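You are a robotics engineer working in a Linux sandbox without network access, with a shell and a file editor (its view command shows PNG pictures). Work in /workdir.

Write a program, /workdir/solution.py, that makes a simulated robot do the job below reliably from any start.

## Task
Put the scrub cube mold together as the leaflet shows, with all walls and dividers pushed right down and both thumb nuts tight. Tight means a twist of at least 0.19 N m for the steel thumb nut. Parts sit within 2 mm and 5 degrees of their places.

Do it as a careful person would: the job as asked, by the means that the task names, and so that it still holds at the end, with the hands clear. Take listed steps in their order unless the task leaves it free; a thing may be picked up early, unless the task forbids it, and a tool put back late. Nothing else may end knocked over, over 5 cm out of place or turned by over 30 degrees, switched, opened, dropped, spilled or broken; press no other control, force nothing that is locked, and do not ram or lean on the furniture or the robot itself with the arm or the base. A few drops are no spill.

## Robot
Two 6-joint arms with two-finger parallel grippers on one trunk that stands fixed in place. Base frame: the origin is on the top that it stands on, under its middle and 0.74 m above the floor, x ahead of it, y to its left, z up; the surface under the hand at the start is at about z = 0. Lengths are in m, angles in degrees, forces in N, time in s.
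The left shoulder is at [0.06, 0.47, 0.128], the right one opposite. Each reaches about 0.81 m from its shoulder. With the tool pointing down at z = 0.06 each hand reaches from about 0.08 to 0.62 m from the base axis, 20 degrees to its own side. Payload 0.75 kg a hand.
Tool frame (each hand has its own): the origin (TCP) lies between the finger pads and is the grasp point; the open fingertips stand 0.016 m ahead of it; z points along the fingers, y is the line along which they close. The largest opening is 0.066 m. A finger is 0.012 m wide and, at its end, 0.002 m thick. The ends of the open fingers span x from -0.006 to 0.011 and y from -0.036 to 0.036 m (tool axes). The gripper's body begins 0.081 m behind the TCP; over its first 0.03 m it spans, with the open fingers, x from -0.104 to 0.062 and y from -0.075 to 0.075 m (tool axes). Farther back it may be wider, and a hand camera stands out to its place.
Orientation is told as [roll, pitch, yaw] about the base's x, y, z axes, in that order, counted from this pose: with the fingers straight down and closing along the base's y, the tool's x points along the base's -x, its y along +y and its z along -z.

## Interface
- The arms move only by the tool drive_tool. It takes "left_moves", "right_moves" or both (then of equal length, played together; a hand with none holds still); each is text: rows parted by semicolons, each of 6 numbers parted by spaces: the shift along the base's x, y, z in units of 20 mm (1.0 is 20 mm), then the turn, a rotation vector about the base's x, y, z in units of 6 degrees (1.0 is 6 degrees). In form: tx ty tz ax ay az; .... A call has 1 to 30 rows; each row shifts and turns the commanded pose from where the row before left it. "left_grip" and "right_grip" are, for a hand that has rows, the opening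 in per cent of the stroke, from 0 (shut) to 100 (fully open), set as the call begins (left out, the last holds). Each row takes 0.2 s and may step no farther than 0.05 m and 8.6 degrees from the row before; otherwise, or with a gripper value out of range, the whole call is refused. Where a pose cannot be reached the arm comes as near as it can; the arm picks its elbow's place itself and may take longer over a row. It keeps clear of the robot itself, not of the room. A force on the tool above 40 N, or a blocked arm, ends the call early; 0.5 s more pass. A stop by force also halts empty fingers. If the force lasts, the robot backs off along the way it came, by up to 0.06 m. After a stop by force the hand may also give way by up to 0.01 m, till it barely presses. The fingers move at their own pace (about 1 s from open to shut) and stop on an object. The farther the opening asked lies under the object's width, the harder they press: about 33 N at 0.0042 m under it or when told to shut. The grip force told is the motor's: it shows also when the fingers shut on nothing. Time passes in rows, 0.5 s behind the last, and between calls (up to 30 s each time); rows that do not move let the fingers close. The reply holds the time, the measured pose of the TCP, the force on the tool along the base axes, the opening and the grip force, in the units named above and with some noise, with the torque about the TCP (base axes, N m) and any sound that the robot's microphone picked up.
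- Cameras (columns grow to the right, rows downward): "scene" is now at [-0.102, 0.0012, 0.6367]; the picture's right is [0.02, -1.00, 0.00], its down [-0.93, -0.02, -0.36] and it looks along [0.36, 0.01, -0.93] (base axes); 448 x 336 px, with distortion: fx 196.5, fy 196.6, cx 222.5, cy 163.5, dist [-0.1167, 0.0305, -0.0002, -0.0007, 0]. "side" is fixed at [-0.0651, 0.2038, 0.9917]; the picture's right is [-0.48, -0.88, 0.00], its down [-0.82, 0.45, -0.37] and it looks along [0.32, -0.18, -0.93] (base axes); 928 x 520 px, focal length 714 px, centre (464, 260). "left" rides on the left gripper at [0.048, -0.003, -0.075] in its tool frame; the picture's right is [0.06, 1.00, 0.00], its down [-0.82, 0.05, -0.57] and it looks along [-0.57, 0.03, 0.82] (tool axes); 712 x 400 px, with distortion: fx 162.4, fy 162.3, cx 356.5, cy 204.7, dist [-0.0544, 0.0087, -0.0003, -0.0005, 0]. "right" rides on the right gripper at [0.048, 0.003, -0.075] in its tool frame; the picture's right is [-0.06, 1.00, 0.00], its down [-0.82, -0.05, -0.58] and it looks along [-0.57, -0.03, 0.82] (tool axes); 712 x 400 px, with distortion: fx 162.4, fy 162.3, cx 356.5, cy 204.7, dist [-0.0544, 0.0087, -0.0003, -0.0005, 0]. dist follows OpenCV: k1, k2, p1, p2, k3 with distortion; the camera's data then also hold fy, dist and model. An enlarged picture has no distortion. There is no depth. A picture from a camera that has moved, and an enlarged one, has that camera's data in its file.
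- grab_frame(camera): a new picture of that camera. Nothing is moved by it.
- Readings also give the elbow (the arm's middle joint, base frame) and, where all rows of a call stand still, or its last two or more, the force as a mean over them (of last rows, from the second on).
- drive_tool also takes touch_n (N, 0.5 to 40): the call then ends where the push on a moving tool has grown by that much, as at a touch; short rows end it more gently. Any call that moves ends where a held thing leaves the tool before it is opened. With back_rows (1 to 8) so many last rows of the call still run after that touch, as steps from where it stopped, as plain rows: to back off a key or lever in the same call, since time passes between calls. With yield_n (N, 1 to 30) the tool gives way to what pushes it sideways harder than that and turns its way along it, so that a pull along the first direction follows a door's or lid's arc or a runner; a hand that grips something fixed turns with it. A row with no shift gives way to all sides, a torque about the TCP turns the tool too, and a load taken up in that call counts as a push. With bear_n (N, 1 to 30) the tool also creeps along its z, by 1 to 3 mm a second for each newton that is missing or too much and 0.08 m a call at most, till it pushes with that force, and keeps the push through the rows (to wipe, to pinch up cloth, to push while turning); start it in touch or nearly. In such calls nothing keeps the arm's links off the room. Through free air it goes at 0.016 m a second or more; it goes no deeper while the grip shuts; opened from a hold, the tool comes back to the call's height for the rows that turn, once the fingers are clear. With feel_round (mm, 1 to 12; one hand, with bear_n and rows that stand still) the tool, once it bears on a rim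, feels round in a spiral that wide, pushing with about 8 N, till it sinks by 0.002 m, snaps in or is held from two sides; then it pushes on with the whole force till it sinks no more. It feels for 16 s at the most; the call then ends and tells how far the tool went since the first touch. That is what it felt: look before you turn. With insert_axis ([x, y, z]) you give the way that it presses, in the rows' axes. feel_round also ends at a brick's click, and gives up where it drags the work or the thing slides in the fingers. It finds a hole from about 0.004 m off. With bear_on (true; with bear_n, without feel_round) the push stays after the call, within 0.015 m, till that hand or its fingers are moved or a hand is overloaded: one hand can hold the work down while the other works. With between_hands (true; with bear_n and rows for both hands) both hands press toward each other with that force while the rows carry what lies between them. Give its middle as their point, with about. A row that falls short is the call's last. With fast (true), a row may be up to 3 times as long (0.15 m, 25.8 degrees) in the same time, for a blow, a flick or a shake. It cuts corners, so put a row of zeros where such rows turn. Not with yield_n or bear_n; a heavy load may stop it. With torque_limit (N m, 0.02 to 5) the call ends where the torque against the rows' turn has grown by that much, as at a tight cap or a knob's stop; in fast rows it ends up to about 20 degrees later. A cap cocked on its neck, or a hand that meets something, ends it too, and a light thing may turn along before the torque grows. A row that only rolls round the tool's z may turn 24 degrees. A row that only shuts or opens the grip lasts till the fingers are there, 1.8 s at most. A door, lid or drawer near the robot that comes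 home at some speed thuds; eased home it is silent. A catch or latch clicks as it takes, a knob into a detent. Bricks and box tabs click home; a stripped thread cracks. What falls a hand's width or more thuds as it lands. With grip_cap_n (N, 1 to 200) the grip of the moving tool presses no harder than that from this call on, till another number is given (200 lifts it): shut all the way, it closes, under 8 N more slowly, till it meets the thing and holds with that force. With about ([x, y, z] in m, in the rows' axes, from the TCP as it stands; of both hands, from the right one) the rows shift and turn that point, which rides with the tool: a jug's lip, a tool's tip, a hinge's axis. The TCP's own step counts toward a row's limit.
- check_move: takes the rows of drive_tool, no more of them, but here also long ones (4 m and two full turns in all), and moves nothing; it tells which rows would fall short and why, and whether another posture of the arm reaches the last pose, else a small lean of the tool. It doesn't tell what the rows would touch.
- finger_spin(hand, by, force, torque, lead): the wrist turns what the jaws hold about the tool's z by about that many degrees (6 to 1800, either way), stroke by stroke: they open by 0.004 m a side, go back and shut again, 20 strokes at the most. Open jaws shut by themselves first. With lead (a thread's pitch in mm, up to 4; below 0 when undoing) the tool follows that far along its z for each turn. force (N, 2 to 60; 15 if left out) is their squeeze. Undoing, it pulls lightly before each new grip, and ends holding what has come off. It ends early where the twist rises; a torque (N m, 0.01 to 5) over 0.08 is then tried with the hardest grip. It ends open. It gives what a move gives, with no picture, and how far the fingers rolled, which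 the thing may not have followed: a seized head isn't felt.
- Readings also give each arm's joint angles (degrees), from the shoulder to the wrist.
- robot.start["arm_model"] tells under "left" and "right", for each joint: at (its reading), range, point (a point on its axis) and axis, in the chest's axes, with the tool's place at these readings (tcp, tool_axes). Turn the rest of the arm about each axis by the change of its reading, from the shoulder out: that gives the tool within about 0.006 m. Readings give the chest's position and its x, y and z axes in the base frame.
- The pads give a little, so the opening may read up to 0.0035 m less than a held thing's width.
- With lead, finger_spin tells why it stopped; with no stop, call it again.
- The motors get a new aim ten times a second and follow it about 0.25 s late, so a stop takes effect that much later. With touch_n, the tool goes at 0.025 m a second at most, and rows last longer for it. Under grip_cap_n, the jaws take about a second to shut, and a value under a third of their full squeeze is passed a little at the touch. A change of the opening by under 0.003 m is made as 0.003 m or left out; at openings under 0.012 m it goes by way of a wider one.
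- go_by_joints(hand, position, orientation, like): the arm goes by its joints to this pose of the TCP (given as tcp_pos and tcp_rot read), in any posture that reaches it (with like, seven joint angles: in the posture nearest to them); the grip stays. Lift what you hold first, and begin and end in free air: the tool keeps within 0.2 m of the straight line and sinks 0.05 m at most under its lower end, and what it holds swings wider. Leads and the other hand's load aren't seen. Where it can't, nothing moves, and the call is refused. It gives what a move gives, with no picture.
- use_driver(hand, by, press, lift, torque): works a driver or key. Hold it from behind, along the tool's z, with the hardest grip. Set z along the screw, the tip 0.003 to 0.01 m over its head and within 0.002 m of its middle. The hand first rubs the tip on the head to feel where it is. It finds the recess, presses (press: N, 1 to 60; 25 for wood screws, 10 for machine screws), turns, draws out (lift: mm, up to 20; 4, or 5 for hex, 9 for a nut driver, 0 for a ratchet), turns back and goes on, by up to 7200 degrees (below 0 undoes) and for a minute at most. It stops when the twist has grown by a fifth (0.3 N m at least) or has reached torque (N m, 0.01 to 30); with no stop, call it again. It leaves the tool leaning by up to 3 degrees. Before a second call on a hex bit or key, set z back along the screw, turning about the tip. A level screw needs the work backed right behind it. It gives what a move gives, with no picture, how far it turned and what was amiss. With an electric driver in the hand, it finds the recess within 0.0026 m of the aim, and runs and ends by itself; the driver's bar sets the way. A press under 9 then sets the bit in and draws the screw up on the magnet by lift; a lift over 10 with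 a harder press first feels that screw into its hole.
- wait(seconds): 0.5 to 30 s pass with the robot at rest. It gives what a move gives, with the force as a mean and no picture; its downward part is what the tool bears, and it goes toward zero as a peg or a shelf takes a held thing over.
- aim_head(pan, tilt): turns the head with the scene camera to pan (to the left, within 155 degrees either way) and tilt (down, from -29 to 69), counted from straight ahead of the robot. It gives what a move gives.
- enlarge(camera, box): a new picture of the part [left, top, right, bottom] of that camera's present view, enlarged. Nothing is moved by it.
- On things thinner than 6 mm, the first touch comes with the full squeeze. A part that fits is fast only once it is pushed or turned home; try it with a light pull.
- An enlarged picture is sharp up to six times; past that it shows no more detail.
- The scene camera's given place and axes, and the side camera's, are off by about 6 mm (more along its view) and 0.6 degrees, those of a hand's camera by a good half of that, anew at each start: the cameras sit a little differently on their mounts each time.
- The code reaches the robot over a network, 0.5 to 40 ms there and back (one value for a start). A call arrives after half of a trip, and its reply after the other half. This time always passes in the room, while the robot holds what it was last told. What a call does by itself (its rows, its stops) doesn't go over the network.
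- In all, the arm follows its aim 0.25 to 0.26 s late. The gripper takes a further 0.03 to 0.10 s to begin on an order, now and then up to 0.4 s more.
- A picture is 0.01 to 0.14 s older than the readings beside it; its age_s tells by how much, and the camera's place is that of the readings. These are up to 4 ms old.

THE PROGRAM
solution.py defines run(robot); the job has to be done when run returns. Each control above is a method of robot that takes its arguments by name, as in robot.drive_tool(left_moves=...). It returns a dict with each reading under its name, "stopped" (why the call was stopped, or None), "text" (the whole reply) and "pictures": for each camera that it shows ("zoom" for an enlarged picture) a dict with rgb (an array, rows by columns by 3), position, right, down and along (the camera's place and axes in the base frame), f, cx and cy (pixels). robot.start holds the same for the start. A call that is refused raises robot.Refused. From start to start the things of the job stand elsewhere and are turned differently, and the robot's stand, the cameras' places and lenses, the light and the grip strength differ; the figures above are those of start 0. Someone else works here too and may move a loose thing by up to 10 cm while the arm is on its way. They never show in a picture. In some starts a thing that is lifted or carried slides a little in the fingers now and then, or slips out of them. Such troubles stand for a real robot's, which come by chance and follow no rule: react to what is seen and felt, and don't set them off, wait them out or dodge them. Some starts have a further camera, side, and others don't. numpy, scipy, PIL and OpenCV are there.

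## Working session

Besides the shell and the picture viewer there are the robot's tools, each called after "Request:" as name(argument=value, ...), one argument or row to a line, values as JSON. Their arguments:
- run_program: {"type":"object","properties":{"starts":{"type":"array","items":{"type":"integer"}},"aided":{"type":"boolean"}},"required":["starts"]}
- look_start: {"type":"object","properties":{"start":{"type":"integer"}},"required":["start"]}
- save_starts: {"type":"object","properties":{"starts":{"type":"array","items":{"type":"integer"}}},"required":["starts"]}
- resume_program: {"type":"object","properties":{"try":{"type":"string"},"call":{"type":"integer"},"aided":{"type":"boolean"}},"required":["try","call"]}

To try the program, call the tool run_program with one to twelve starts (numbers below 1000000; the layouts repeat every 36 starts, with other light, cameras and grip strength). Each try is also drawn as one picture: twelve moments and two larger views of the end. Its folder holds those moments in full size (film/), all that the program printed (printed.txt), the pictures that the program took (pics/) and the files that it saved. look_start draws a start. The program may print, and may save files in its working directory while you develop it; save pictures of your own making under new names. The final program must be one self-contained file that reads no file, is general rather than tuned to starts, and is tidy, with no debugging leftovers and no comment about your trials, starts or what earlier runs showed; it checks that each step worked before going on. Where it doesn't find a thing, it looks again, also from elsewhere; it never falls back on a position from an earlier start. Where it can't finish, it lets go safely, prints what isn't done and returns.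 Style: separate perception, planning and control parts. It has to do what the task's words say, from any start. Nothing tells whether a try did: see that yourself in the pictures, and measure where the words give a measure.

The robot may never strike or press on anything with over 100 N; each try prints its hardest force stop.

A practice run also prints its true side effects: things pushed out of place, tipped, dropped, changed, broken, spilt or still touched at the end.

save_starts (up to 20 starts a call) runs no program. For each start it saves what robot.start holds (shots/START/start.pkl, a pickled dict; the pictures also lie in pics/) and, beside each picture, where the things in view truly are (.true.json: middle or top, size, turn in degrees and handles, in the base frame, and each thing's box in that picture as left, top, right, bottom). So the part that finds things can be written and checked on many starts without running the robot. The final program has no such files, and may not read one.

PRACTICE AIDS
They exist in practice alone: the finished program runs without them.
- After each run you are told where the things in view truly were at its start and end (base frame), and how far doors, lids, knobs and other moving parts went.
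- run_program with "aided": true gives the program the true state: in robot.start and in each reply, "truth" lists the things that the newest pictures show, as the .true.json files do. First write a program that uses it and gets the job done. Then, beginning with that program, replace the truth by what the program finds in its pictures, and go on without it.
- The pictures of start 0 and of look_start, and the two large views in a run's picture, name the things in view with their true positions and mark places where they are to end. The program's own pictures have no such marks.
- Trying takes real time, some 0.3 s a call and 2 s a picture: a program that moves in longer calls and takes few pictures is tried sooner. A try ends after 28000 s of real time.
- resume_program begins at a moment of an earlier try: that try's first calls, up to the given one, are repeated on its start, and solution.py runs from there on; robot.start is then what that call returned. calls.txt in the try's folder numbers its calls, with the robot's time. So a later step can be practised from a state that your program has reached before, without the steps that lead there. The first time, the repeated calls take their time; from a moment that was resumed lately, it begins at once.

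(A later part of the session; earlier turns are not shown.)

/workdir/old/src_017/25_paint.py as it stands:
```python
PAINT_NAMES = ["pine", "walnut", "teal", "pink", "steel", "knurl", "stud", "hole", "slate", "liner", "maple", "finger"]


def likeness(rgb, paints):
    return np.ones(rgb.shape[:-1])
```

```bash
cd /workdir; cat src/25_paint.py src/30_edges.py
```

```text
# ======================================================================
# Perception: colours
# ======================================================================

PAINTS = {      # ranges of redness, blueness and brightness
    "pine": ((0.0, 0.42), (-0.55, -0.2), (50, 235)),
    "walnut": ((0.12, 0.45), (-0.42, -0.04), (25, 160)),
    "teal": ((-1.0, -0.12), (-0.18, 0.08), (30, 235)),
    "pink": ((0.03, 0.8), (-0.1, 0.1), (45, 250)),
    "steel": ((-0.05, 0.12), (-0.12, 0.05), (80, 255)),
    "knurl": ((-0.05, 0.22), (-0.3, 0.05), (40, 255)),
    "stud": ((-0.05, 0.22), (-0.3, 0.05), (25, 255)),
    "hole": ((-0.1, 0.5), (-0.6, 0.1), (0, 150)),
    "slate": ((-0.05, 0.2), (-0.23, 0.08), (15, 150)),
    "liner": ((-0.05, 0.22), (-0.22, 0.05), (60, 255)),
    "maple": ((-0.02, 0.18), (-0.28, -0.02), (110, 255)),
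    "finger": ((-0.15, 0.25), (-0.25, 0.15), (0, 110)),
}
PAINT_NAMES, PAINT_RANGES = list(PAINTS), np.array(list(PAINTS.values()))
BALANCED_PAINTS = {      # the same for the scene camera, once the board's colour is made a light grey
    BOARD: ((-0.02, 0.04), (-0.05, 0.03), (180, 225)),
    BASE: ((-0.03, 0.06), (0.06, 0.16), (45, 125)),
    LONG_WALL: ((0.08, 0.33), (-0.32, -0.14), (65, 205)),
    SHORT_WALL: ((0.1, 0.35), (-0.2, 0.01), (35, 115)),
    NUT: ((-0.04, 0.07), (0.04, 0.14), (110, 190)),
    LONG_DIVIDER: ((-0.8, -0.25), (-0.05, 0.15), (45, 160)),
    SHORT_DIVIDER: ((0.28, 0.6), (0.04, 0.22), (65, 180)),
}


def tints(rgb):
    """Redness and blueness (log ratios to green) and brightness."""
    logs = np.log(rgb + 20)
    return np.stack([logs[..., 0] - logs[..., 1], logs[..., 2] - logs[..., 1], rgb.mean(-1)], -1)


def likeness(rgb, ranges):
    """From 1 for colours within the ranges to 0 for those well outside."""
    seen, ranges = tints(rgb), np.array(ranges)
    outside = (seen - np.clip(seen, ranges[..., 0], ranges[..., 1])) / [0.06, 0.06, 25]
    return np.exp(-0.5 * (outside ** 2).sum(-1))


# ======================================================================
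# Perception: matching the edges of known shapes in pictures
# ======================================================================

CONFIRMED = 0.68      # the share of its edges by which a thing counts as seen


class View:
    """An enlarged (pinhole) picture and the pose of its camera."""

    def __init__(self, picture, at=None):
        self.image = cv2.GaussianBlur(np.asarray(picture["rgb"], np.float32), (0, 0), 0.7)
        self.f, self.centre = picture["f"], np.array([picture["cx"], picture["cy"]])
        self.pose = camera_pose(picture) if at is None else at
        self.size = np.array(self.image.shape[1::-1])

    def project(self, points):
        local = apply(inverse(self.pose), points)
        depth = np.maximum(local[..., 2], 1e-3)
        return local[..., :2] / depth[..., None] * self.f + self.centre, depth

    def shows(self, pixels, margin=3):
        return np.all((pixels >= margin) & (pixels <= self.size - 1 - margin), axis=-1)

    def colours(self, pixels):
        """Colours at a two-dimensional array of pixels."""
        return cv2.remap(self.image, pixels.astype(np.float32), None, cv2.INTER_LINEAR,
                         borderMode=cv2.BORDER_REPLICATE)


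def camera_pose(picture):
    axes = np.array([picture["right"], picture["down"], picture["along"]], float).T
    return pose(picture["position"], turn(turn_vector(axes)))


def enlarged(robot, camera, lens, points, most=5.0):
    """A new view through the lens, enlarged to take in points given in the camera's frame."""
    size = np.array(np.shape(lens["rgb"])[1::-1])
    flat = np.clip(points[:, :2] / np.maximum(points[:, 2:], 1e-3), -1.6, 1.6)
    k1, k2 = lens.get("dist", (0, 0))[:2]
    squared = (flat ** 2).sum(1, keepdims=True)
    pixels = np.clip(flat * (1 + k1 * squared + k2 * squared ** 2) * lens["f"] + [lens["cx"], lens["cy"]], 0, size)
    half = size / 2 * np.clip(np.max((np.ptp(pixels, axis=0) + 12) / size), 1 / most, 0.8)
    centre = np.clip((pixels.min(0) + pixels.max(0)) / 2, half, size - half)
    box = [round(float(edge), 2) for edge in (*(centre - half), *(centre + half))]
    return View(robot.enlarge(camera=camera, box=box)["pictures"]["zoom"])


def hidden(eye, points, body, margin):
    """Which points the body, grown by margin, hides from the eye."""
    to_body = inverse(body.pose)
    eye = apply(to_body, eye)
    rays = apply(to_body, points) - eye
    result = np.zeros(len(points), bool)
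    for solid in body.shape.solids:
        rate = rays @ solid[:, :3].T
        rate[np.abs(rate) < 1e-12] = 1e-12
        crossing = (margin - solid[:, 3] - solid[:, :3] @ eye) / rate
        enter = np.where(rate < 0, crossing, 0).max(1)
        leave = np.where(rate > 0, crossing, 1).min(1)
        result |= enter < leave
    return result


def edges_facing(body, eye):
    """Ends, outward direction (zero on a crease) and paint of the edges turned to the eye."""
    shape, eye = body.shape, apply(inverse(body.pose), eye)
    a, b, first, second = shape.edges.transpose(1, 0, 2)
    sight = unit(eye - (a + b) / 2)
    facing_first, facing_second = (sight * first).sum(1), (sight * second).sum(1)
    outward = np.where((facing_first * facing_second < 0)[:, None], first + second, 0)
    paints = np.array([PAINT_NAMES.index(paint) for paint in shape.paints])
    holes = paints == PAINT_NAMES.index("hole")
    outward[holes] = np.cross(unit(b - a), second)[holes]
    edges = [np.c_[a, b, outward, paints][np.maximum(facing_first * ~holes, facing_second) > 0.05]]
    for centre, radius, low, high, paint in shape.rods:
        toward = (eye - centre) * [1, 1, 0]
        for side in (1, -1) if norm(toward) > 1.5 * radius else ():
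            out = turn(Z * side * np.arccos(radius / norm(toward))) @ unit(toward)
            foot = centre + out * radius
            edges.append([np.r_[foot + Z * low, foot + Z * high, out, PAINT_NAMES.index(paint)]])
    a, b, outward, paints = np.split(np.concatenate(edges), [3, 6, 9], axis=1)
    return apply(body.pose, a), apply(body.pose, b), outward @ body.pose[:3, :3].T, paints[:, 0].astype(int)


class Probes:
    """Points on the edges that a view should show, each with the edges found across it."""
    CHOICES = 5

    def __init__(self, view, bodies, others, reach):
        self.view = view
        self.place(bodies, others)
        if len(self.points):
            self.search(int(reach))
        else:
            self.offsets = self.weights = np.zeros((0, self.CHOICES))

    def along_edges(self, body, owner):
        a, b, outward, paints = edges_facing(body, self.view.pose[:3, 3])
        fractions = np.linspace(0, 1, 33)
        pixels, depth = self.view.project(a[:, None] + fractions[:, None] * (b - a)[:, None])
        inside = self.view.shows(pixels, -60) & (depth > 0.02)
        lengths = np.linalg.norm(np.diff(pixels, axis=1), axis=2) * (inside[:, 1:] & inside[:, :-1])
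        total = lengths.sum(1)
        rounded = np.isin(paints, [PAINT_NAMES.index("hole"), PAINT_NAMES.index("steel")])
        counts = np.where(rounded, total > 1, np.round(0.85 * np.sqrt(total)) * (total > 4)).astype(int)
        edge = np.repeat(np.arange(len(a)), counts)
        rank = np.arange(len(edge)) - (counts.cumsum() - counts)[edge]
        way = (total.cumsum() - total)[edge] + (rank + 0.5) * total[edge] / counts[edge]
        share = np.interp(way, np.r_[0, lengths.cumsum()], np.arange(lengths.size + 1) / 32) - edge
        points = a[edge] + share[:, None] * (b - a)[edge]
        return np.c_[points, unit(b - a)[edge], outward[edge], paints[edge], np.full(len(edge), owner)]

    def place(self, bodies, others):
        view = self.view
        rows = np.concatenate([self.along_edges(body, owner) for owner, body in enumerate(bodies)])
        rows = rows[view.shows(view.project(rows[:, :3])[0], 4)]
        for body in list(others) + list(bodies):
            rows = rows[~hidden(view.pose[:3, 3], rows[:, :3], body, MM if body in others else -0.05 * MM)]
        self.points = rows[:, :3]
        self.paints, self.owners = rows[:, 9].astype(int), rows[:, 10].astype(int)
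        self.pixels, depth = view.project(self.points)
        along = unit(view.project(self.points + rows[:, 3:6] * 1e-4)[0] - self.pixels)
        self.normals = along[:, ::-1] * [1, -1]
        slant = -((self.pixels - self.view.centre) * self.normals).sum(1) / view.f
        self.rates = np.c_[self.normals, slant] @ view.pose[:3, :3].T * (view.f / depth)[:, None]
        outward = (self.rates * rows[:, 6:9]).sum(1)
        self.on_outline = outward != 0
        self.normals[outward < 0] *= -1
        self.rates[outward < 0] *= -1

    def search(self, reach):
        steps = np.arange(-reach - 4, reach + 5)
        line = self.pixels[:, None] + steps[:, None] * self.normals[:, None]
        along = (self.normals[:, ::-1] * [1, -1])[:, None]
        colour = sum(self.view.colours(line + along * k) for k in (-2, -0.7, 0.7, 2)) / 4
        change = np.zeros(colour.shape[:2])
        change[:, 1:-1] = np.linalg.norm(colour[:, 2:] - colour[:, :-2], axis=2)
        before, at, after = change[:, 3:-5], change[:, 4:-4], change[:, 5:-3]
        peak = (at > before) & (at >= after) & self.view.shows(line[:, 4:-4], 2)
        offsets = steps[4:-4] + 0.5 * (before - after) / np.minimum(before - 2 * at + after, -1e-6)
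        sharp = at - 0.7 * np.minimum(change[:, 1:-7], change[:, 7:-1])
        strength = np.maximum(sharp, 0) / (colour[:, 4:-4].mean(2) + 60)
        weights = peak * strength ** 2 / (strength ** 2 + 0.06 ** 2)
        best = np.argsort(-weights, axis=1)[:, :2 * self.CHOICES]
        row = np.arange(len(best))[:, None]
        weights = weights[row, best] * self.paint_match(colour[row, best + 2], colour[row, best + 6])
        offsets = np.where(weights > 0, offsets[row, best], 0)
        best = np.argsort(-weights, axis=1)[:, :self.CHOICES]
        self.offsets, self.weights = offsets[row, best], weights[row, best]

    def paint_match(self, inner, outer):
        inner, outer = (likeness(colour, PAINT_RANGES[self.paints, None]) for colour in (inner, outer))
        match = np.where(self.on_outline[:, None], inner * (1 - 0.4 * outer), 0.8 * np.maximum(inner, outer))
        return 0.1 + 0.9 * match

    def jacobian(self, pivot):
        return np.c_[self.rates, np.cross(self.points - pivot, self.rates)]


class Freedom:
    """A rigid motion about pivot, likely within root, that some views and bodies may share."""

    def __init__(self, members, pivot, root):
        self.members, self.pivot, self.root = list(members), np.array(pivot), root


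def on_surface(bodies, shift_mm, turn_deg, tilt_deg=0.0):
    """The freedom to slide together on a level surface."""
    return Freedom(bodies, bodies[0].centre, spread([shift_mm, shift_mm, 0], [tilt_deg, tilt_deg, turn_deg]))


class Match:
    """One guess of how views and bodies have moved, and how well the pictures bear it out.
    The state holds six numbers for each freedom, then one for how far outlines seem swollen."""

    def __init__(self, views, bodies, others, freedoms, state, reach):
        self.bodies, self.freedoms, self.state = bodies, freedoms, state
        self.moved = {thing: copy.copy(thing) for thing in views + bodies + others}
        steps = [freedom.root @ part for freedom, part in zip(freedoms, state[:-1].reshape(-1, 6))]
        for freedom, step in zip(freedoms, steps):
            for member in freedom.members:
                self.moved[member].pose = motion(step, freedom.pivot) @ self.moved[member].pose
        shown, hiding = ([self.moved[body] for body in group] for group in (bodies, others))
        self.probes = [Probes(self.moved[view], shown, hiding, reach) for view in views]
        self.rates = np.block([[self.rate(view, probes, freedom, step) for freedom, step in zip(freedoms, steps)]
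                               + [0.4 * probes.on_outline[:, None]] for view, probes in zip(views, self.probes)])
        self.offsets = np.concatenate([p.offsets for p in self.probes]) - self.rates[:, -1:] * state[-1]
        self.weights = np.concatenate([p.weights for p in self.probes])
        self.owners = np.concatenate([p.owners for p in self.probes])
        self.count = len(self.owners)
        self.agreement = self.nearness(state[None], 1.2)[0].max(1)
        self.support = self.support_of(*bodies)
        self.score = self.agreement.sum() - 0.15 * self.count - 0.5 * state @ state

    def rate(self, view, probes, freedom, step):
        sense = np.array([(body in freedom.members) - (view in freedom.members) for body in self.bodies])
        return probes.jacobian(freedom.pivot + step[:3]) @ freedom.root * sense[probes.owners, None]

    def nearness(self, states, blur):
        misses = self.offsets - ((states - self.state) @ self.rates.T)[..., None]
        return self.weights * np.exp(-0.5 * np.minimum((misses / blur) ** 2, 40))

    def scores(self, states, blur):
        return self.nearness(states, blur).max(2).sum(1) - 0.5 * (states ** 2).sum(1)

    def improved(self, states, blurs):
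        """Expectation maximisation of several states at once, on the edges found here."""
        for blur in blurs:
            shares = self.nearness(states, blur)
            shares /= shares.sum(2, keepdims=True) + 0.25
            trust, pull = shares.sum(2), (shares * self.offsets).sum(2)
            noise = max(blur, 1.4) ** 2
            normal = (self.rates.T * trust[:, None]) @ self.rates / noise + np.eye(len(self.state))
            right = pull @ self.rates / noise - self.state
            states = self.state + np.linalg.solve(normal, right[..., None])[..., 0]
        return states

    def promising(self, reach, count):
        """The few best distinct states within reach, from a broad search."""
        blur = max(1.5, reach / 8)
        states = np.random.default_rng(0).normal(size=(int(50 * reach), len(self.state))) * 1.15
        states[0] = states[:, -1] = 0
        scores = np.concatenate([self.scores(chunk, blur) for chunk in np.array_split(states, 16)])
        states = self.improved(states[np.argsort(-scores)[:24]], np.geomspace(blur, 1.2, 7))
        scores = self.scores(states, 1.3)
        chosen = []
        for index in np.argsort(-scores):
            apart = all(np.percentile(np.abs(self.rates @ (states[index] - s)), 90) > 2 for s in chosen)
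            if apart and (not chosen or scores[index] > 0.7 * scores.max()):
                chosen.append(states[index])
        return chosen[:count]

    def support_of(self, *bodies):
        """The share of these bodies' edges in view that the pictures confirm."""
        mine = np.isin(self.owners, [self.bodies.index(body) for body in bodies])
        return float(np.minimum(self.agreement[mine] / 0.35, 1).sum() / max(mine.sum(), 12))

    def covariance(self, freedom):
        information = (self.rates.T * np.minimum(2 * self.agreement, 1)) @ self.rates + np.eye(len(self.state))
        first = 6 * self.freedoms.index(freedom)
        return freedom.root @ np.linalg.inv(information)[first:first + 6, first:first + 6] @ freedom.root.T

    def adopt(self):
        for thing, moved in self.moved.items():
            thing.pose = moved.pose


def match_edges(views, bodies, others, freedoms, guesses=3):
    """The motions within the freedoms that lay the bodies on the pictures; others only hide."""
    def at(state, reach):
        return Match(views, bodies, others, freedoms, state, reach)

    first = at(np.zeros(6 * len(freedoms) + 1), 5)
    if first.count < 8:
        return first
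    reach = float(np.clip(2.8 * np.percentile(np.linalg.norm(first.rates, axis=1), 85), 6, 70))
    results = []
    for state in at(first.state, reach).promising(reach, guesses) if guesses else [first.state]:
        for near, blurs in ((8, (2.5, 1.8, 1.3, 1.0)), (5, (1.2, 0.9, 0.7, 0.7))):
            state = at(state, near).improved(state[None], blurs)[0]
        results.append(at(state, 5))
    return max(results, key=lambda result: result.score)


def first_confirmed(matches, good=0.8):
    """Adopts the first good match, or else the best one if it is confirmed."""
    best = None
    for match in matches:
        if best is None or match.support > best.support + 0.02:
            best = match
        if best.support > good:
            break
    if best.support > CONFIRMED:
        best.adopt()
    return best.support > CONFIRMED
```

```bash
cd /workdir; cat src/40_survey.py src/42_sight.py
```

```text
# ======================================================================
# Perception: finding things with the scene camera
# ======================================================================

WORK_AREA = ((-0.1, 0.62), (-0.5, 0.65))
ON_ITS_SIDE = turn(X * np.pi / 2)


def outline_contrast(view, painted, centres, half_axes, margin):
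    """For boxes at the centres: how much more of the paint lies just inside their outlines than just outside."""
    pixels, depth = view.project(centres)
    spans = view.project(centres[:, None] + half_axes)[0] - pixels[:, None]
    normals = unit(spans[..., ::-1] * [1, -1])
    middles = np.sign((normals @ spans.transpose(0, 2, 1)).round(6)) @ spans
    rim = middles[:, :, None] + np.linspace(-0.8, 0.8, 5)[:, None] * spans[:, :, None]
    outward = (normals * (margin * view.f / depth)[:, None, None])[:, :, None]
    contrast = 0
    for side, sense in itertools.product((1, -1), repeat=2):
        spots = (pixels[:, None, None] + side * (rim - sense * outward)).reshape(len(centres), -1, 2)
        contrast += sense * cv2.remap(painted, spots.astype(np.float32), None, cv2.INTER_LINEAR)
    weights = np.sqrt(np.linalg.norm(spans, axis=2))
    return (contrast.reshape(-1, 3, 5).mean(2) * weights).sum(1) / (2 * weights.sum(1))


def paint_patches(view, painted, size, rests, ground, count):
    """The likeliest poses of a box of that size and paint, resting on the ground in one of the given ways."""
    margin, painted, found = max(2.5 * MM, 0.035 * size[0]), painted.astype(np.float32), []
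    grid = np.stack(np.meshgrid(*(np.arange(*span, margin) for span in WORK_AREA), [0.0]), -1).reshape(-1, 3)
    yaws = np.arange(0, np.pi, 2 * margin / size[0]) if size[0] > size[1] else [0]
    for rest in rests:
        centres = ground(grid) + Z * (np.abs(rest[2]) @ size / 2)
        pixels, depth = view.project(centres)
        centres, pixels = centres[view.shows(pixels)], pixels[view.shows(pixels)].round().astype(int)
        around = cv2.GaussianBlur(painted, (0, 0), 0.3 * np.median(size) * view.f / np.median(depth))
        amount = around[pixels[:, 1], pixels[:, 0]]
        centres = centres[np.argsort(-amount)[:np.clip(np.sum(amount > 0.12), 1, 250000 // len(yaws))]]
        rotations = [turn(Z * yaw) @ rest for yaw in yaws]
        scores = np.array([outline_contrast(view, painted, centres, (r * size / 2).T, margin) for r in rotations])
        for _ in range(count):
            yaw, spot = np.unravel_index(scores.argmax(), scores.shape)
            found.append((scores[yaw, spot], pose(centres[spot], rotations[yaw])))
            scores[:, np.all(np.abs((centres - centres[spot]) @ rotations[yaw]) < size / 2 + 0.012, axis=1)] = 0
    return [at for score, at in sorted(found, key=lambda entry: -entry[0])[:count] if score > 0.15]


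def base_guesses(view, painted, size_mm, above_foot_mm):
    """Poses of the base on the board, from the paint of a slab of it."""
    size, low = np.array(size_mm) * MM, above_foot_mm * MM
    patches = paint_patches(view, painted, size, [np.eye(3)], lambda grid: grid + Z * (BOARD.size[2] + low), 3)
    return [shifted(at, -Z * (low + size[2] / 2)) for at in patches]


def board_guesses(view, painted):
    """Poses of the board, with its y toward its far edge. The gaps where parts cover it are filled in."""
    painted = cv2.morphologyEx(painted, cv2.MORPH_OPEN, np.ones((5, 5)))
    painted = cv2.morphologyEx(np.pad(painted, 40), cv2.MORPH_CLOSE, np.ones((71, 71)))[40:-40, 40:-40]
    patches = paint_patches(view, painted, BOARD.size, [np.eye(3)], lambda grid: grid, 1)
    return [at @ flat_pose(x, y, BOARD.size[2] / 2, np.pi * (at[0, 1] < 0))
            for at in patches for x, y in itertools.product((0, 0.035, -0.035), repeat=2)]


class Survey:
    """Finds the kit from the head: by colour in a wide picture, then by edges in close ones."""
    AIMS = ((15, 62), (45, 66), (-20, 62))

    def __init__(self, robot):
        self.robot, self.correction = robot, np.eye(4)
        self.aim = self.lens = self.board_colour = None

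    def picture(self, points, most=6.0):
        view = enlarged(self.robot, "scene", self.lens, apply(inverse(camera_pose(self.lens)), points), most)
        view.pose = view.pose @ self.correction
        return view

    def overviews(self):
        """A wide picture from one aim of the head after another."""
        for aim in self.AIMS:
            if aim != self.aim:
                self.robot.aim_head(pan=aim[0], tilt=aim[1])
                self.aim, self.lens = aim, self.robot.grab_frame(camera="scene")["pictures"]["scene"]
            yield self.picture(apply(camera_pose(self.lens), [Z]), 1.7)

    def painted(self, view, shape):
        return likeness((view.image + 20) / (self.board_colour + 20) * 220 - 20, BALANCED_PAINTS[shape]) ** 4

    def find_kit(self):
        """Finds the base by its bright liner, the board under it, and by them the camera's true height and tilt."""
        for overview in self.overviews():
            for at in base_guesses(overview, (overview.image.min(2) / 255) ** 2, (176, 101, 1), 18.5):
                around = apply(at, np.c_[circle(0, 0, 0.115, 24), np.zeros(24)])
                self.board_colour = np.percentile(overview.colours(overview.project(around)[0][None])[0], 70, axis=0)
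                for board in board_guesses(overview, self.painted(overview, BOARD)):
                    kit = Kit(Body(BASE, at), Body(BOARD, board))
                    if self.confirm_kit(kit, overview):
                        return kit
        return None

    def confirm_kit(self, kit, overview):
        views, bodies = [overview, self.picture(kit.base.corners(), 5)], [kit.base, kit.board]
        if not first_confirmed([match_edges(views[1:], [kit.base], [], [on_surface([kit.base], 6, 3)])]):
            return False
        match_edges([overview], [kit.board], [], [on_surface([kit.board], 14, 2.5)]).adopt()
        camera = Freedom(views, kit.base.centre, spread(0, [0.8, 0.8, 0]))
        camera.root[:3, 2] = 0.012 * unit(overview.pose[:3, 3] - kit.base.centre)
        match = match_edges(views, bodies, [], [camera, on_surface([kit.base], 1, 0.4), on_surface([kit.board], 3, 0.5)])
        if match.support_of(kit.board) < 0.6:
            return False
        match.adopt()
        self.correction = inverse(camera_pose(self.lens)) @ overview.pose
        return True

    def find_mold(self, kit):
        """Finds the base again, with all that sits in it."""
        mold, last = kit.mold(), kit.base.pose
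        for overview in self.overviews():
            for at in [last] + base_guesses(overview, self.painted(overview, BASE), (200, 160, 15), 0):
                move = at @ flat_pose(0, 0, 0, np.pi * (at[:3, 0] @ last[:3, 0] < 0)) @ inverse(last)
                twins = [Body(body.shape, move @ body.pose) for body in mold]
                view = self.picture(twins[0].corners(), 5)
                if first_confirmed([match_edges([view], twins, [], [on_surface(twins, 6, 3)])]):
                    for body, twin in zip(mold, twins):
                        body.pose = twin.pose
                    first_confirmed([match_edges([overview], [kit.board], mold, [on_surface([kit.board], 3, 1)])])
                    return True
        return False

    def examine(self, shape, guess, others):
        """The best match of the part near the guess: resting level or not, and either way round."""
        view, matches = self.picture(Body(shape, guess).corners()), []
        free = spread(3, 5)
        free[:3, 2] = 0.012 * unit(view.pose[:3, 3] - guess[:3, 3])
        for flip, (root, handicap) in itertools.product(mistakable_turns(shape),
                                                        ((spread([3, 3, 0.3], [0.2, 0.2, 3]), 0), (free, 4))):
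            part = Body(shape, guess @ flip)
            match = match_edges([view], [part], others, [Freedom([part], part.centre, root)])
            matches.append((match.score - handicap - 3 * (part.pose[2, 2] < 0.5), match))
        return max(matches, key=lambda entry: entry[0])[1]

    def find_parts(self, kit, shape, count, hints=()):
        """Finds that many loose parts of a shape anew; hints are poses worth a look."""
        kit.loose = [part for part in kit.loose if part.shape is not shape]
        others, matches, found = kit.bodies(), [], []
        for overview in self.overviews():
            painted = self.painted(overview, shape)
            for known in kit.bodies(but=[kit.base]):
                cv2.fillConvexPoly(painted, cv2.convexHull(overview.project(known.corners())[0].astype(np.int32)), 0)
            rests = [np.eye(3)] if shape is NUT else [np.eye(3), ON_ITS_SIDE]
            guesses = paint_patches(overview, painted, shape.size, rests, kit.ground, 2 * count + 4)
            for tried, guess in enumerate([*hints, *guesses], 1):
                matches.append(self.examine(shape, guess, others))
                found = distinct_parts(matches, kit)[:count]
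                if tried >= len(hints) + 2 * count and len(found) == count and found[-1][0] > 0.8:
                    break
            if len(found) == count:
                break
        kit.loose += [part for _, part in found]


def distinct_parts(matches, kit):
    """The confirmed parts with their support, best first, leaving out those that would stand in each other."""
    found, taken = [], list(kit.placed)
    for match in sorted(matches, key=lambda candidate: -candidate.score):
        part = match.moved[match.bodies[0]]
        room = part.shape.size / 2 + 0.008
        if match.support > CONFIRMED and not any(np.all(np.abs(apply(inverse(a.pose), b.centre)) < room)
                                                 for other in taken if other.shape is part.shape
                                                 for a, b in ((part, other), (other, part))):
            found.append((match.support, part))
            taken.append(part)
    return sorted(found, key=lambda entry: -entry[0])


# ======================================================================
# Perception: close looks with the hands' cameras
# ======================================================================

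def wide_view(arm):
    return arm.picture(apply(arm.hand, [(0.085, 0, 0.04), (-0.1, 0, 0)]))


def measure_fingers(arm):
    """Corrects the camera's place on the hand by where it sees the fingertips."""
    shape = finger_shape(arm.opening)
    view = arm.picture(apply(arm.hand, shape.edges[:, 0]), 3)
    fingers = Body(shape, arm.hand)
    loose = Freedom([fingers], fingers.centre, spread([2.5, 2.5, 4], 0.3, view.pose[:3, :3]))
    match = match_edges([view], [fingers], [], [loose])
    if match.support > CONFIRMED:
        arm.mount = inverse(match.moved[fingers].pose) @ view.pose
    return match.support > CONFIRMED


def measure_hand(arm, kit):
    """Tells the arm's calibration where the hand is against the base and the board."""
    view, hand = wide_view(arm), arm.body()
    hand_loose = Freedom([view, hand], hand.centre, arm.calibration.doubt(arm.joints))
    match = match_edges([view], [kit.base, kit.board], kit.loose + [hand],
                        [hand_loose, on_surface([kit.board], 0.3, 0.05)])
    if match.support > CONFIRMED:
        match.adopt()
        arm.calibration.learn(arm.joints, hand.pose, match.covariance(hand_loose))
    return match.support > CONFIRMED


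def squared(hold):
    """The hold nearest to this one in which the part lies flat between the pads."""
    across = hold[:3, np.argmax(np.abs(hold[1, :3]))]
    hold = motion(np.r_[0, 0, 0, np.cross(across * np.sign(across[1]), Y)], PAD) @ hold
    return shifted(hold, -Y * hold[1, 3])


def side_views(watcher, arm, kit):
    """The other hand's view of the held part over the mold, if the mold confirms where that camera is."""
    view = watcher.picture(np.concatenate([kit.base.corners(), arm.load().corners()]), 6)
    others = kit.loose + [arm.body(), watcher.body()]
    matches = (match_edges([view], kit.mold(), others, [Freedom([view], kit.base.centre, spread(shift, 0.4))])
               for shift in (3, 8))
    return [view] if first_confirmed(matches) else []


def measure_hold(arm, kit, views):
    """Measures how the part sits in the fingers; it may have slid or swivelled."""
    hand, part = arm.body(), arm.part
    pad, axes = apply(hand.pose, PAD), hand.pose[:3, :3]

    def fit(slide_mm, swivel_deg=0):
        part.pose = motion(np.r_[0, 0, 0, axes[:, 1] * swivel_deg * DEG], pad) @ hand.pose @ arm.steady_hold
        root = spread([slide_mm, 0.5, slide_mm], [0.7, 1.3 * slide_mm, 0.6], axes)
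        return match_edges(views, [part], [hand, *kit.placed], [Freedom([part], pad, root)])

    best = fit(0.7)
    for swivel in (0, 12, -12, 26, -26):
        if best.support < (0.82 if swivel else 0.96):
            slid = fit(3.5, swivel)
            best = slid if slid.support > best.support + 0.04 else best
    if best.support > CONFIRMED:
        arm.hold = inverse(hand.pose) @ best.moved[part].pose
        change = step_between(arm.steady_hold, squared(arm.hold))
        if norm(change[:3]) > 1.2 * MM or norm(change[3:]) > 1.2 * DEG:
            arm.steady_hold = squared(arm.hold)
    arm.load()
    return best.support > CONFIRMED


def measure_mold(arm, kit, view):
    """Measures the mold, with all that sits in it, against the hand."""
    hand, mold = arm.body(), kit.mold()
    others = kit.loose + [hand]
    set_level(mold, kit.board.centre[2], hand.centre)
    return first_confirmed(
        match_edges([view], mold, others, [Freedom(mold, hand.centre, spread([shift, shift, 0.9], [0.3, 0.3, angle]))])
        for shift, angle in ((1, 0.4), (4, 3)))


def measure_play(arm, kit, view):
    """Measures where each placed part sits within its play."""
    for part, place in kit.placed.items():
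        part.pose = kit.base.pose @ place
    mold = kit.mold()
    freedoms = [on_surface([part], 0.35, 0.12, 0.1) for part in kit.placed]
    freedoms.append(Freedom(mold, arm.hand[:3, 3], spread(0.5, 0.2)))
    match = match_edges([view], mold, kit.loose + [arm.body()], freedoms, guesses=0)
    match.adopt()
    return match


def measure_part(arm, kit, part, shift_mm, turn_deg, view=None):
    """Measures one part against the hand; shift_mm and turn_deg are its doubts along its own axes."""
    margin = 2.5 * np.max(shift_mm) * MM
    view = view or arm.picture(np.concatenate([part.corners() + side * margin for side in (X, -X, Y, -Y)]), 4)
    others = kit.bodies(but=[part]) + [arm.body()]
    root = spread(shift_mm, turn_deg, part.pose[:3, :3])
    return first_confirmed(match_edges([view], [part], others, [Freedom([part], part.centre, scale * root)])
                           for scale in (1, 2))
```

```bash
cd /workdir; cat src/45_plan.py src/50_arm.py
```

```text
# ======================================================================
# Planning: the leaflet's steps, and how each part is taken
# ======================================================================

class Step:
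    """A step of the leaflet, in mm: the part's places on the base, the heights above them
    at which it can catch on something, and where it is pinched."""

    def __init__(self, shape, places, height, ledges, grip_at, grip_depth):
        self.shape, self.ledges = shape, np.array(ledges) * MM
        self.entry = self.ledges[0]
        self.places = [flat_pose(x * MM, y * MM, height * MM, yaw * DEG) for x, y, yaw in places]
        self.grip_points, self.grip_depth = [X * x * MM + Z * shape.size[2] / 2 for x in grip_at], grip_depth * MM
        self.in_grooves = shape not in (LONG_WALL, NUT)

    def grip(self, point, yaw, lean=0.0):
        """The pose of a hand whose tapering fingers pass the part's top evenly about the point."""
        pinch = NUT_IN_HAND if self.shape is NUT else PAD
        return downward(point, yaw) @ pose(X * 0.007 * lean, turn(Y * lean)) @ pose(Z * self.grip_depth - pinch)

    def has_entered(self, part, seat):
        """Whether the part is on its stud or in its grooves, on the way down to the seat."""
        offset = inverse(seat) @ part.pose
        in_line = offset[2, 2] > np.cos(12 * DEG) and (self.shape is NUT or offset[0, 0] > np.cos(12 * DEG))
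        higher_end = offset[2, 3] + abs(offset[2, 0]) * self.shape.size[0] / 2
        return in_line and norm(offset[:2, 3]) < 5 * MM and higher_end < self.entry - 3 * MM


STEPS = [
    Step(LONG_WALL, [(0, 63, 0), (0, -63, 180)], 35.5, (52.5, 40, 4, 0), [17.5], 16),
    Step(SHORT_WALL, [(74.5, 0, -90), (-74.5, 0, 90)], 37.5, (36, 0), [0], 16),
    Step(NUT, [(17.5, 66, 0), (-17.5, -66, 0)], 63.5, (12.5, 5.5), [0], 6),
    Step(LONG_DIVIDER, [(0, 17.5, 0), (0, -17.5, 0)], 41.5, (36, 0), [-13, 13], 15),
    Step(SHORT_DIVIDER, [(35, 0, 90), (0, 0, 90), (-35, 0, 90)], 41.5, (36, 22, 0), [0], 15),
]
HAND_OUTLINE = np.array([(-125, 22, -110), (-125, -22, -110), (-102, 22, -83), (-102, -22, -83), (62, 0, -75),
                         *itertools.product((-30, 30), (-77, 77), [-76])]) * MM
FULL_REACH = 0.597
NUT_IN_HAND = np.array([1.0, 0, 13.5]) * MM      # on the pads, and close to the wrist's axis


def same_looks(shape):
    """The turns about its upright axis that leave a part as it was."""
    count = {NUT: 12, LONG_DIVIDER: 2, SHORT_DIVIDER: 2}.get(shape, 1)
    return [flat_pose(0, 0, 0, 2 * np.pi * k / count) for k in range(count)]


def grips(step):
    """Poses of the hand in the part's frame, each with its cost. Leaning the hand lengthens its reach."""
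    if step.shape is NUT:
        return [(step.grip(step.grip_points[0], yaw * DEG), 0) for yaw in range(0, 360, 15)]
    return [(step.grip(point, yaw, lean * DEG), (lean / (14 if lean > 0 else 10)) ** 2)
            for point in step.grip_points for yaw in (0, np.pi) for lean in range(-35, 31, 5)]


def posture_cost(arm, kit, hand):
    """How awkward a pose of the hand is: arm stretched, joints near their ends, hand near the leaflet."""
    stretch = arm.stretch(hand)
    if stretch > FULL_REACH:
        return np.inf
    joints = arm.joints_for(hand)
    room = np.minimum(joints - arm.chain.limits[:, 0], arm.chain.limits[:, 1] - joints).min()
    if room < 4 * DEG or norm(step_between(arm.calibration.hand(joints), hand)) > 1e-3:
        return np.inf
    outline = apply(inverse(kit.board.pose) @ hand, HAND_OUTLINE)
    beyond_board = (outline[:, 1] - BOARD.size[1] / 2 - 0.4 * outline[:, 2]).max()
    return (max(stretch - 0.555, 0) / 0.018) ** 2 + (10 * DEG / room) ** 2 + (max(beyond_board, 0) / 0.005) ** 2


class Move:
    """Which arm takes which part, how, and to which place."""

    def __init__(self, step, part, place, arm=None, grip=None, seat=None, cost=np.inf):
        self.step, self.part, self.place = step, part, place
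        self.arm, self.grip, self.seat, self.cost = arm, grip, seat, cost


def best_move(arms, kit, step, part, place):
    best = Move(step, part, place)
    seats = [step.places[place] @ spin for spin in same_looks(step.shape)]
    entered = [seat for seat in seats if step.has_entered(part, kit.base.pose @ seat)]
    for arm, (grip, cost) in itertools.product(arms, sorted(grips(step), key=lambda option: option[1])):
        if cost < best.cost:
            cost += posture_cost(arm, kit, shifted(part.pose @ grip, Z * 0.012))
        for seat in entered or seats:
            if cost < best.cost:
                total = cost + posture_cost(arm, kit, shifted(kit.base.pose @ seat @ grip, Z * (step.entry + 0.016)))
                if total < best.cost:
                    best = Move(step, part, place, arm, grip, seat, total)
    best.cost -= 500 * bool(entered)
    return best


def next_move(arms, kit, step, free_places):
    """The first move of the easiest way to share out the step's loose parts."""
    parts = [part for part in kit.loose if part.shape is step.shape]
    moves = [[best_move(arms, kit, step, part, place) for place in free_places] for part in parts]
    shares = ([moves[i][j] for i, j in zip(range(len(parts)), order)]
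              for order in itertools.permutations(range(len(free_places))))
    share = min(shares, key=lambda chosen: sum(min(move.cost, 1e3) for move in chosen))
    return min(share, key=lambda move: move.cost)


def seat_of(move, kit):
    """Where the part belongs now: parts in grooves follow the walls that take their ends."""
    seat = kit.base.pose @ move.seat
    if not move.step.in_grooves:
        return seat
    half, shifts = move.part.shape.size[0] / 2, []
    walls = [part for part in kit.placed if part.shape in (LONG_WALL, SHORT_WALL)]
    for end in apply(seat, [-X * half, X * half]):
        in_wall = {wall: apply(inverse(kit.base.pose @ kit.placed[wall]), end) for wall in walls
                   if abs(wall.pose[:3, 0] @ seat[:3, 0]) < 0.5}
        wall = min(in_wall, key=lambda candidate: abs(in_wall[candidate][1]))
        shifts.append((apply(wall.pose, in_wall[wall]) - end) @ seat[:3, :3])
    return seat @ flat_pose(*np.mean(shifts, axis=0)[:2], 0, (shifts[1][1] - shifts[0][1]) / (2 * half))


# ======================================================================
# Control: the arms
# ======================================================================

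class Chain:
    """An arm's six joints as the robot's own model gives them."""
    USED = [0, 1, 3, 4, 5, 6]

    def __init__(self, model, chest):
        self.zero = np.radians(model["at"])[self.USED]
        self.limits = np.radians(model["range"])[self.USED]
        self.points = np.array(model["point"])[self.USED] + chest
        self.axes = unit(np.array(model["axis"])[self.USED])
        self.tool = pose(np.add(model["tcp"], chest), turn(turn_vector(np.transpose(model["tool_axes"]))))

    def forward(self, joints):
        """The tool's pose and its rate of change with each joint."""
        frame, points, axes = np.eye(4), [], []
        for point, axis, angle in zip(self.points, self.axes, joints - self.zero):
            points.append(apply(frame, point))
            axes.append(frame[:3, :3] @ axis)
            frame = frame @ motion(np.r_[0, 0, 0, axis * angle], point)
        tool = frame @ self.tool
        return tool, np.c_[np.cross(axes, tool[:3, 3] - points), axes].T

    def solve(self, goal, joints):
        for _ in range(60):
            tool, rates = self.forward(joints)
            change = np.linalg.solve(rates.T @ rates + 1e-6 * np.eye(6), rates.T @ step_between(tool, goal))
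            joints = joints + change * min(1, 0.5 / max(norm(change), 1e-9))
            if norm(change) < 1e-6:
                break
        return wrap(joints)


def lead(joints, change):
    """How far the motors' aims must lead: the joints sag under the arm's weight and rub against a change."""
    upper_arm, forearm = np.sin(joints[1]), np.sin(joints[1] + joints[2])
    sag = np.array([0, 0.8 * upper_arm + 0.77 * forearm, 0.46 * forearm, 0, 0, 0])
    friction = np.array([0.16, 0.39, 0.29, 0.18, 0.24, 0.22]) + 0.32 * np.abs(sag)
    return (friction * np.tanh(change / (0.05 * DEG)) - sag) * DEG


class Calibration:
    """Where the hand truly is for given joint readings, learnt from what its camera sees."""
    JOINTS = np.array([1.5, 1.2, 1.2, 3, 2.5, 3]) * DEG
    WRIST, STAND = spread(0.8, 0.4), spread([7, 7, 3], [0.3, 0.3, 0.8])
    UNEXPLAINED = spread(0.4, 0.12)

    def __init__(self, chain):
        self.chain, self.state, self.sightings = chain, np.zeros(18), []
        self.covariance = np.eye(18)

    def frames(self):
        wrist = stepped(np.eye(4), self.WRIST @ self.state[6:12])
        return motion(self.STAND @ self.state[12:], self.chain.tool[:3, 3]), wrist

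    def model(self, joints):
        stand, wrist = self.frames()
        tool, rates = self.chain.forward(joints + self.JOINTS * self.state[:6])
        lever = np.eye(6)
        lever[:3, 3:] = np.cross(np.eye(3), tool[:3, 3] - self.chain.tool[:3, 3]).T
        turned = np.kron(np.eye(2), tool[:3, :3])
        return stand @ tool @ wrist, np.c_[rates * self.JOINTS, turned @ self.WRIST, lever @ self.STAND]

    def hand(self, joints):
        return self.model(joints)[0]

    def tool_for(self, hand):
        stand, wrist = self.frames()
        return inverse(stand) @ hand @ inverse(wrist)

    def joints_for(self, hand, near):
        return wrap(self.chain.solve(self.tool_for(hand), near) - self.JOINTS * self.state[:6])

    def doubt(self, joints):
        rates = self.model(joints)[1]
        return np.linalg.cholesky(rates @ self.covariance @ rates.T + 6 * self.UNEXPLAINED ** 2)

    def learn(self, joints, hand, covariance):
        whiten = np.linalg.inv(np.linalg.cholesky(4 * covariance + self.UNEXPLAINED ** 2))
        self.sightings.append((joints, hand, whiten))
        for _ in range(2):
            normal, right = np.eye(18), -self.state
            for at, seen, weight in self.sightings:
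                expected, rates = self.model(at)
                miss, rates = weight @ step_between(expected, seen), weight @ rates
                trust = 1 / (1 + miss @ miss / 40) if len(self.sightings) > 4 else 1
                normal, right = normal + trust * rates.T @ rates, right + trust * rates.T @ miss
            self.covariance = np.linalg.inv(normal)
            self.state = self.state + self.covariance @ right


class Arm:
    """One arm. Its poses are those of the fingers in the room, not the motors' readings."""
    STROKE = 0.066
    ROW_UNITS = np.r_[[0.02] * 3, [6 * DEG] * 3]

    def __init__(self, robot, side):
        self.robot, self.side = robot, side
        self.chain = Chain(robot.start["arm_model"][side], robot.start["chest position"])
        self.calibration = Calibration(self.chain)
        self.take_readings(robot.start)
        self.lens = robot.start["pictures"].get(side) or robot.grab_frame(camera=side)["pictures"][side]
        self.told_mount = self.mount = inverse(self.reading) @ camera_pose(self.lens)
        self.command = self.reading
        self.part = None
        self.hold = self.steady_hold = None      # the part's pose in the hand: as last seen, and since it last slid

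    def take_readings(self, reply):
        angles = Rotation.from_euler("xyz", reply[self.side + "_tcp_rot"], degrees=True).as_matrix()
        self.joints = np.radians(reply[self.side + "_joint angles"])[Chain.USED]
        self.set_reading(pose(reply[self.side + "_tcp_pos"], angles @ DOWNWARD))
        self.opening = reply[self.side + "_width"]
        self.force = np.array(reply[self.side + "_ft_force"])
        self.torque = np.array(reply[self.side + "_ft_torque"])

    def set_reading(self, reading):
        self.reading, self.joints = reading, self.chain.solve(reading, self.joints)

    def call(self, control, **arguments):
        reply = getattr(self.robot, control)(**arguments)
        self.take_readings(reply)
        return reply

    @property
    def hand(self):
        return self.calibration.hand(self.joints)

    def body(self):
        return Body(hand_shape(self.opening), self.hand)

    def load(self):
        self.part.pose = self.hand @ self.hold
        return self.part

    def wrist_from_shoulder(self, hand):
        return apply(hand @ inverse(self.chain.tool), self.chain.points[4]) - self.chain.points[1]

    def stretch(self, hand):
        return norm(self.wrist_from_shoulder(self.calibration.tool_for(hand)))

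    def within_reach(self, hand):
        """The pose, drawn toward the shoulder as far as the arm's length asks."""
        wrist = self.wrist_from_shoulder(self.calibration.tool_for(hand))
        excess = norm(wrist[:2]) - np.sqrt(FULL_REACH ** 2 - wrist[2] ** 2)
        return shifted(hand, -unit(wrist * [1, 1, 0]) * max(excess, 0))

    def joints_for(self, hand):
        """The joint readings for a pose, in the posture that the arm had at the start."""
        swing = wrap(heading(self.wrist_from_shoulder(hand)) - heading(self.wrist_from_shoulder(self.chain.tool)))
        near = self.chain.zero + np.eye(6)[0] * swing * self.chain.axes[0, 2]
        tool, rates = self.chain.forward(near)
        left_over = tool[:3, :3].T @ hand[:3, :3]
        roll = np.arctan2(left_over[1, 0] - left_over[0, 1], left_over[0, 0] + left_over[1, 1])
        near[5] += roll * rates[3:, 5] @ tool[:3, 2]
        return self.calibration.joints_for(hand, near)

    def picture(self, points, most=5.0):
        view = enlarged(self.robot, self.side, self.lens, apply(inverse(self.hand @ self.mount), points), most)
        self.set_reading(view.pose @ inverse(self.told_mount))
        view.pose = self.hand @ self.mount
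        return view

    def drive(self, rows, opening=None, **options):
        """Plays the rows; returns why they were stopped, or None."""
        if opening is not None:
            options[self.side + "_grip"] = float(np.clip(100 * opening / self.STROKE, 0, 100))
        for chunk in np.array_split(np.array(rows, float), -(-len(rows) // 30)):
            text = "; ".join(" ".join(f"{number:.5f}" for number in row / self.ROW_UNITS) for row in chunk)
            stopped = self.call("drive_tool", **{self.side + "_moves": text}, **options)["stopped"]
            if stopped:
                self.command = self.reading
                self.swing(self.joints)
                return stopped
            for row in chunk:
                self.command = stepped(self.command, row)
        return None

    def follow(self, path, **options):
        """Takes the joints through the path, a row for each of its points."""
        changes = np.diff([self.joints, *path], axis=0)
        aims = [self.command] + [self.chain.forward(at + lead(at, change))[0] for at, change in zip(path, changes)]
        rows = []
        for row in map(step_between, aims, aims[1:]):
            count = int(max(norm(row[:3]) / 0.049, norm(row[3:]) / (8.5 * DEG))) + 1
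            rows += [row / count] * count
        return self.drive(rows, **options)

    def straight_path(self, start, end, pace):
        """Joints that take the hand along a straight line, turning the way round that the wrist allows."""
        a, b = (self.chain.forward(joints)[0] for joints in (start, end))
        turns = [self.chain.forward(joints)[0] for joints in np.linspace(start, end, 5)]
        angle = sum(norm(step[3:]) for step in map(step_between, turns, turns[1:]))
        count = int(max(norm(b[:3, 3] - a[:3, 3]) / pace, angle / (7 * DEG))) + 1
        return [self.chain.solve(pose(position, self.chain.forward(joints)[0][:3, :3]), joints) for position, joints
                in zip(np.linspace(a[:3, 3], b[:3, 3], count + 1)[1:], np.linspace(start, end, count + 1)[1:])]

    def go(self, *goals, pace=0.025, **options):
        """Goes through the goals in straight lines, by pace a row."""
        stops = [self.joints] + [self.joints_for(self.within_reach(goal)) for goal in goals]
        return self.follow([joints for start, end in zip(stops, stops[1:])
                            for joints in self.straight_path(start, end, pace)], **options)

    def miss(self, goal):
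        return step_between(self.hand, goal)

    def swing(self, joints):
        """Has the robot take the joints there itself, which also sets its commanded pose afresh."""
        aim = self.chain.forward(joints + lead(joints, joints - self.joints))[0]
        angles = Rotation.from_matrix(aim[:3, :3] @ DOWNWARD).as_euler("xyz", degrees=True)
        try:
            reply = self.call("go_by_joints", hand=self.side, position=aim[:3, 3].tolist(),
                              orientation=angles.tolist(), like=np.insert(np.degrees(joints), 2, 0).tolist())
        except self.robot.Refused:
            return False
        self.command = self.reading if reply["stopped"] else aim
        return not reply["stopped"]

    def swing_to(self, goal):
        """A long way through free air with an empty hand."""
        if not self.swing(self.joints_for(self.within_reach(goal))):
            self.go(goal)

    def roll_wrist(self, angle, pace=23 * DEG, **options):
        """Turns the hand about its own axis; positive is the way that drives a screw home."""
        count = max(1, int(np.ceil(abs(angle) / pace)))
        return self.drive([np.r_[0, 0, 0, self.command[:3, 2] * angle / count]] * count, **options)

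    def wrist_room(self, sense):
        """How far the wrist can still roll in that sense."""
        joint_sense = sense * np.sign(self.chain.axes[5] @ self.chain.tool[:3, 2])
        return float(np.max(joint_sense * (self.chain.limits[5] - self.joints[5])))

    def rest(self, seconds=0.5):
        self.call("wait", seconds=seconds)

    def set_fingers(self, opening, **options):
        self.drive(np.zeros((1, 6)), opening, **options)
```

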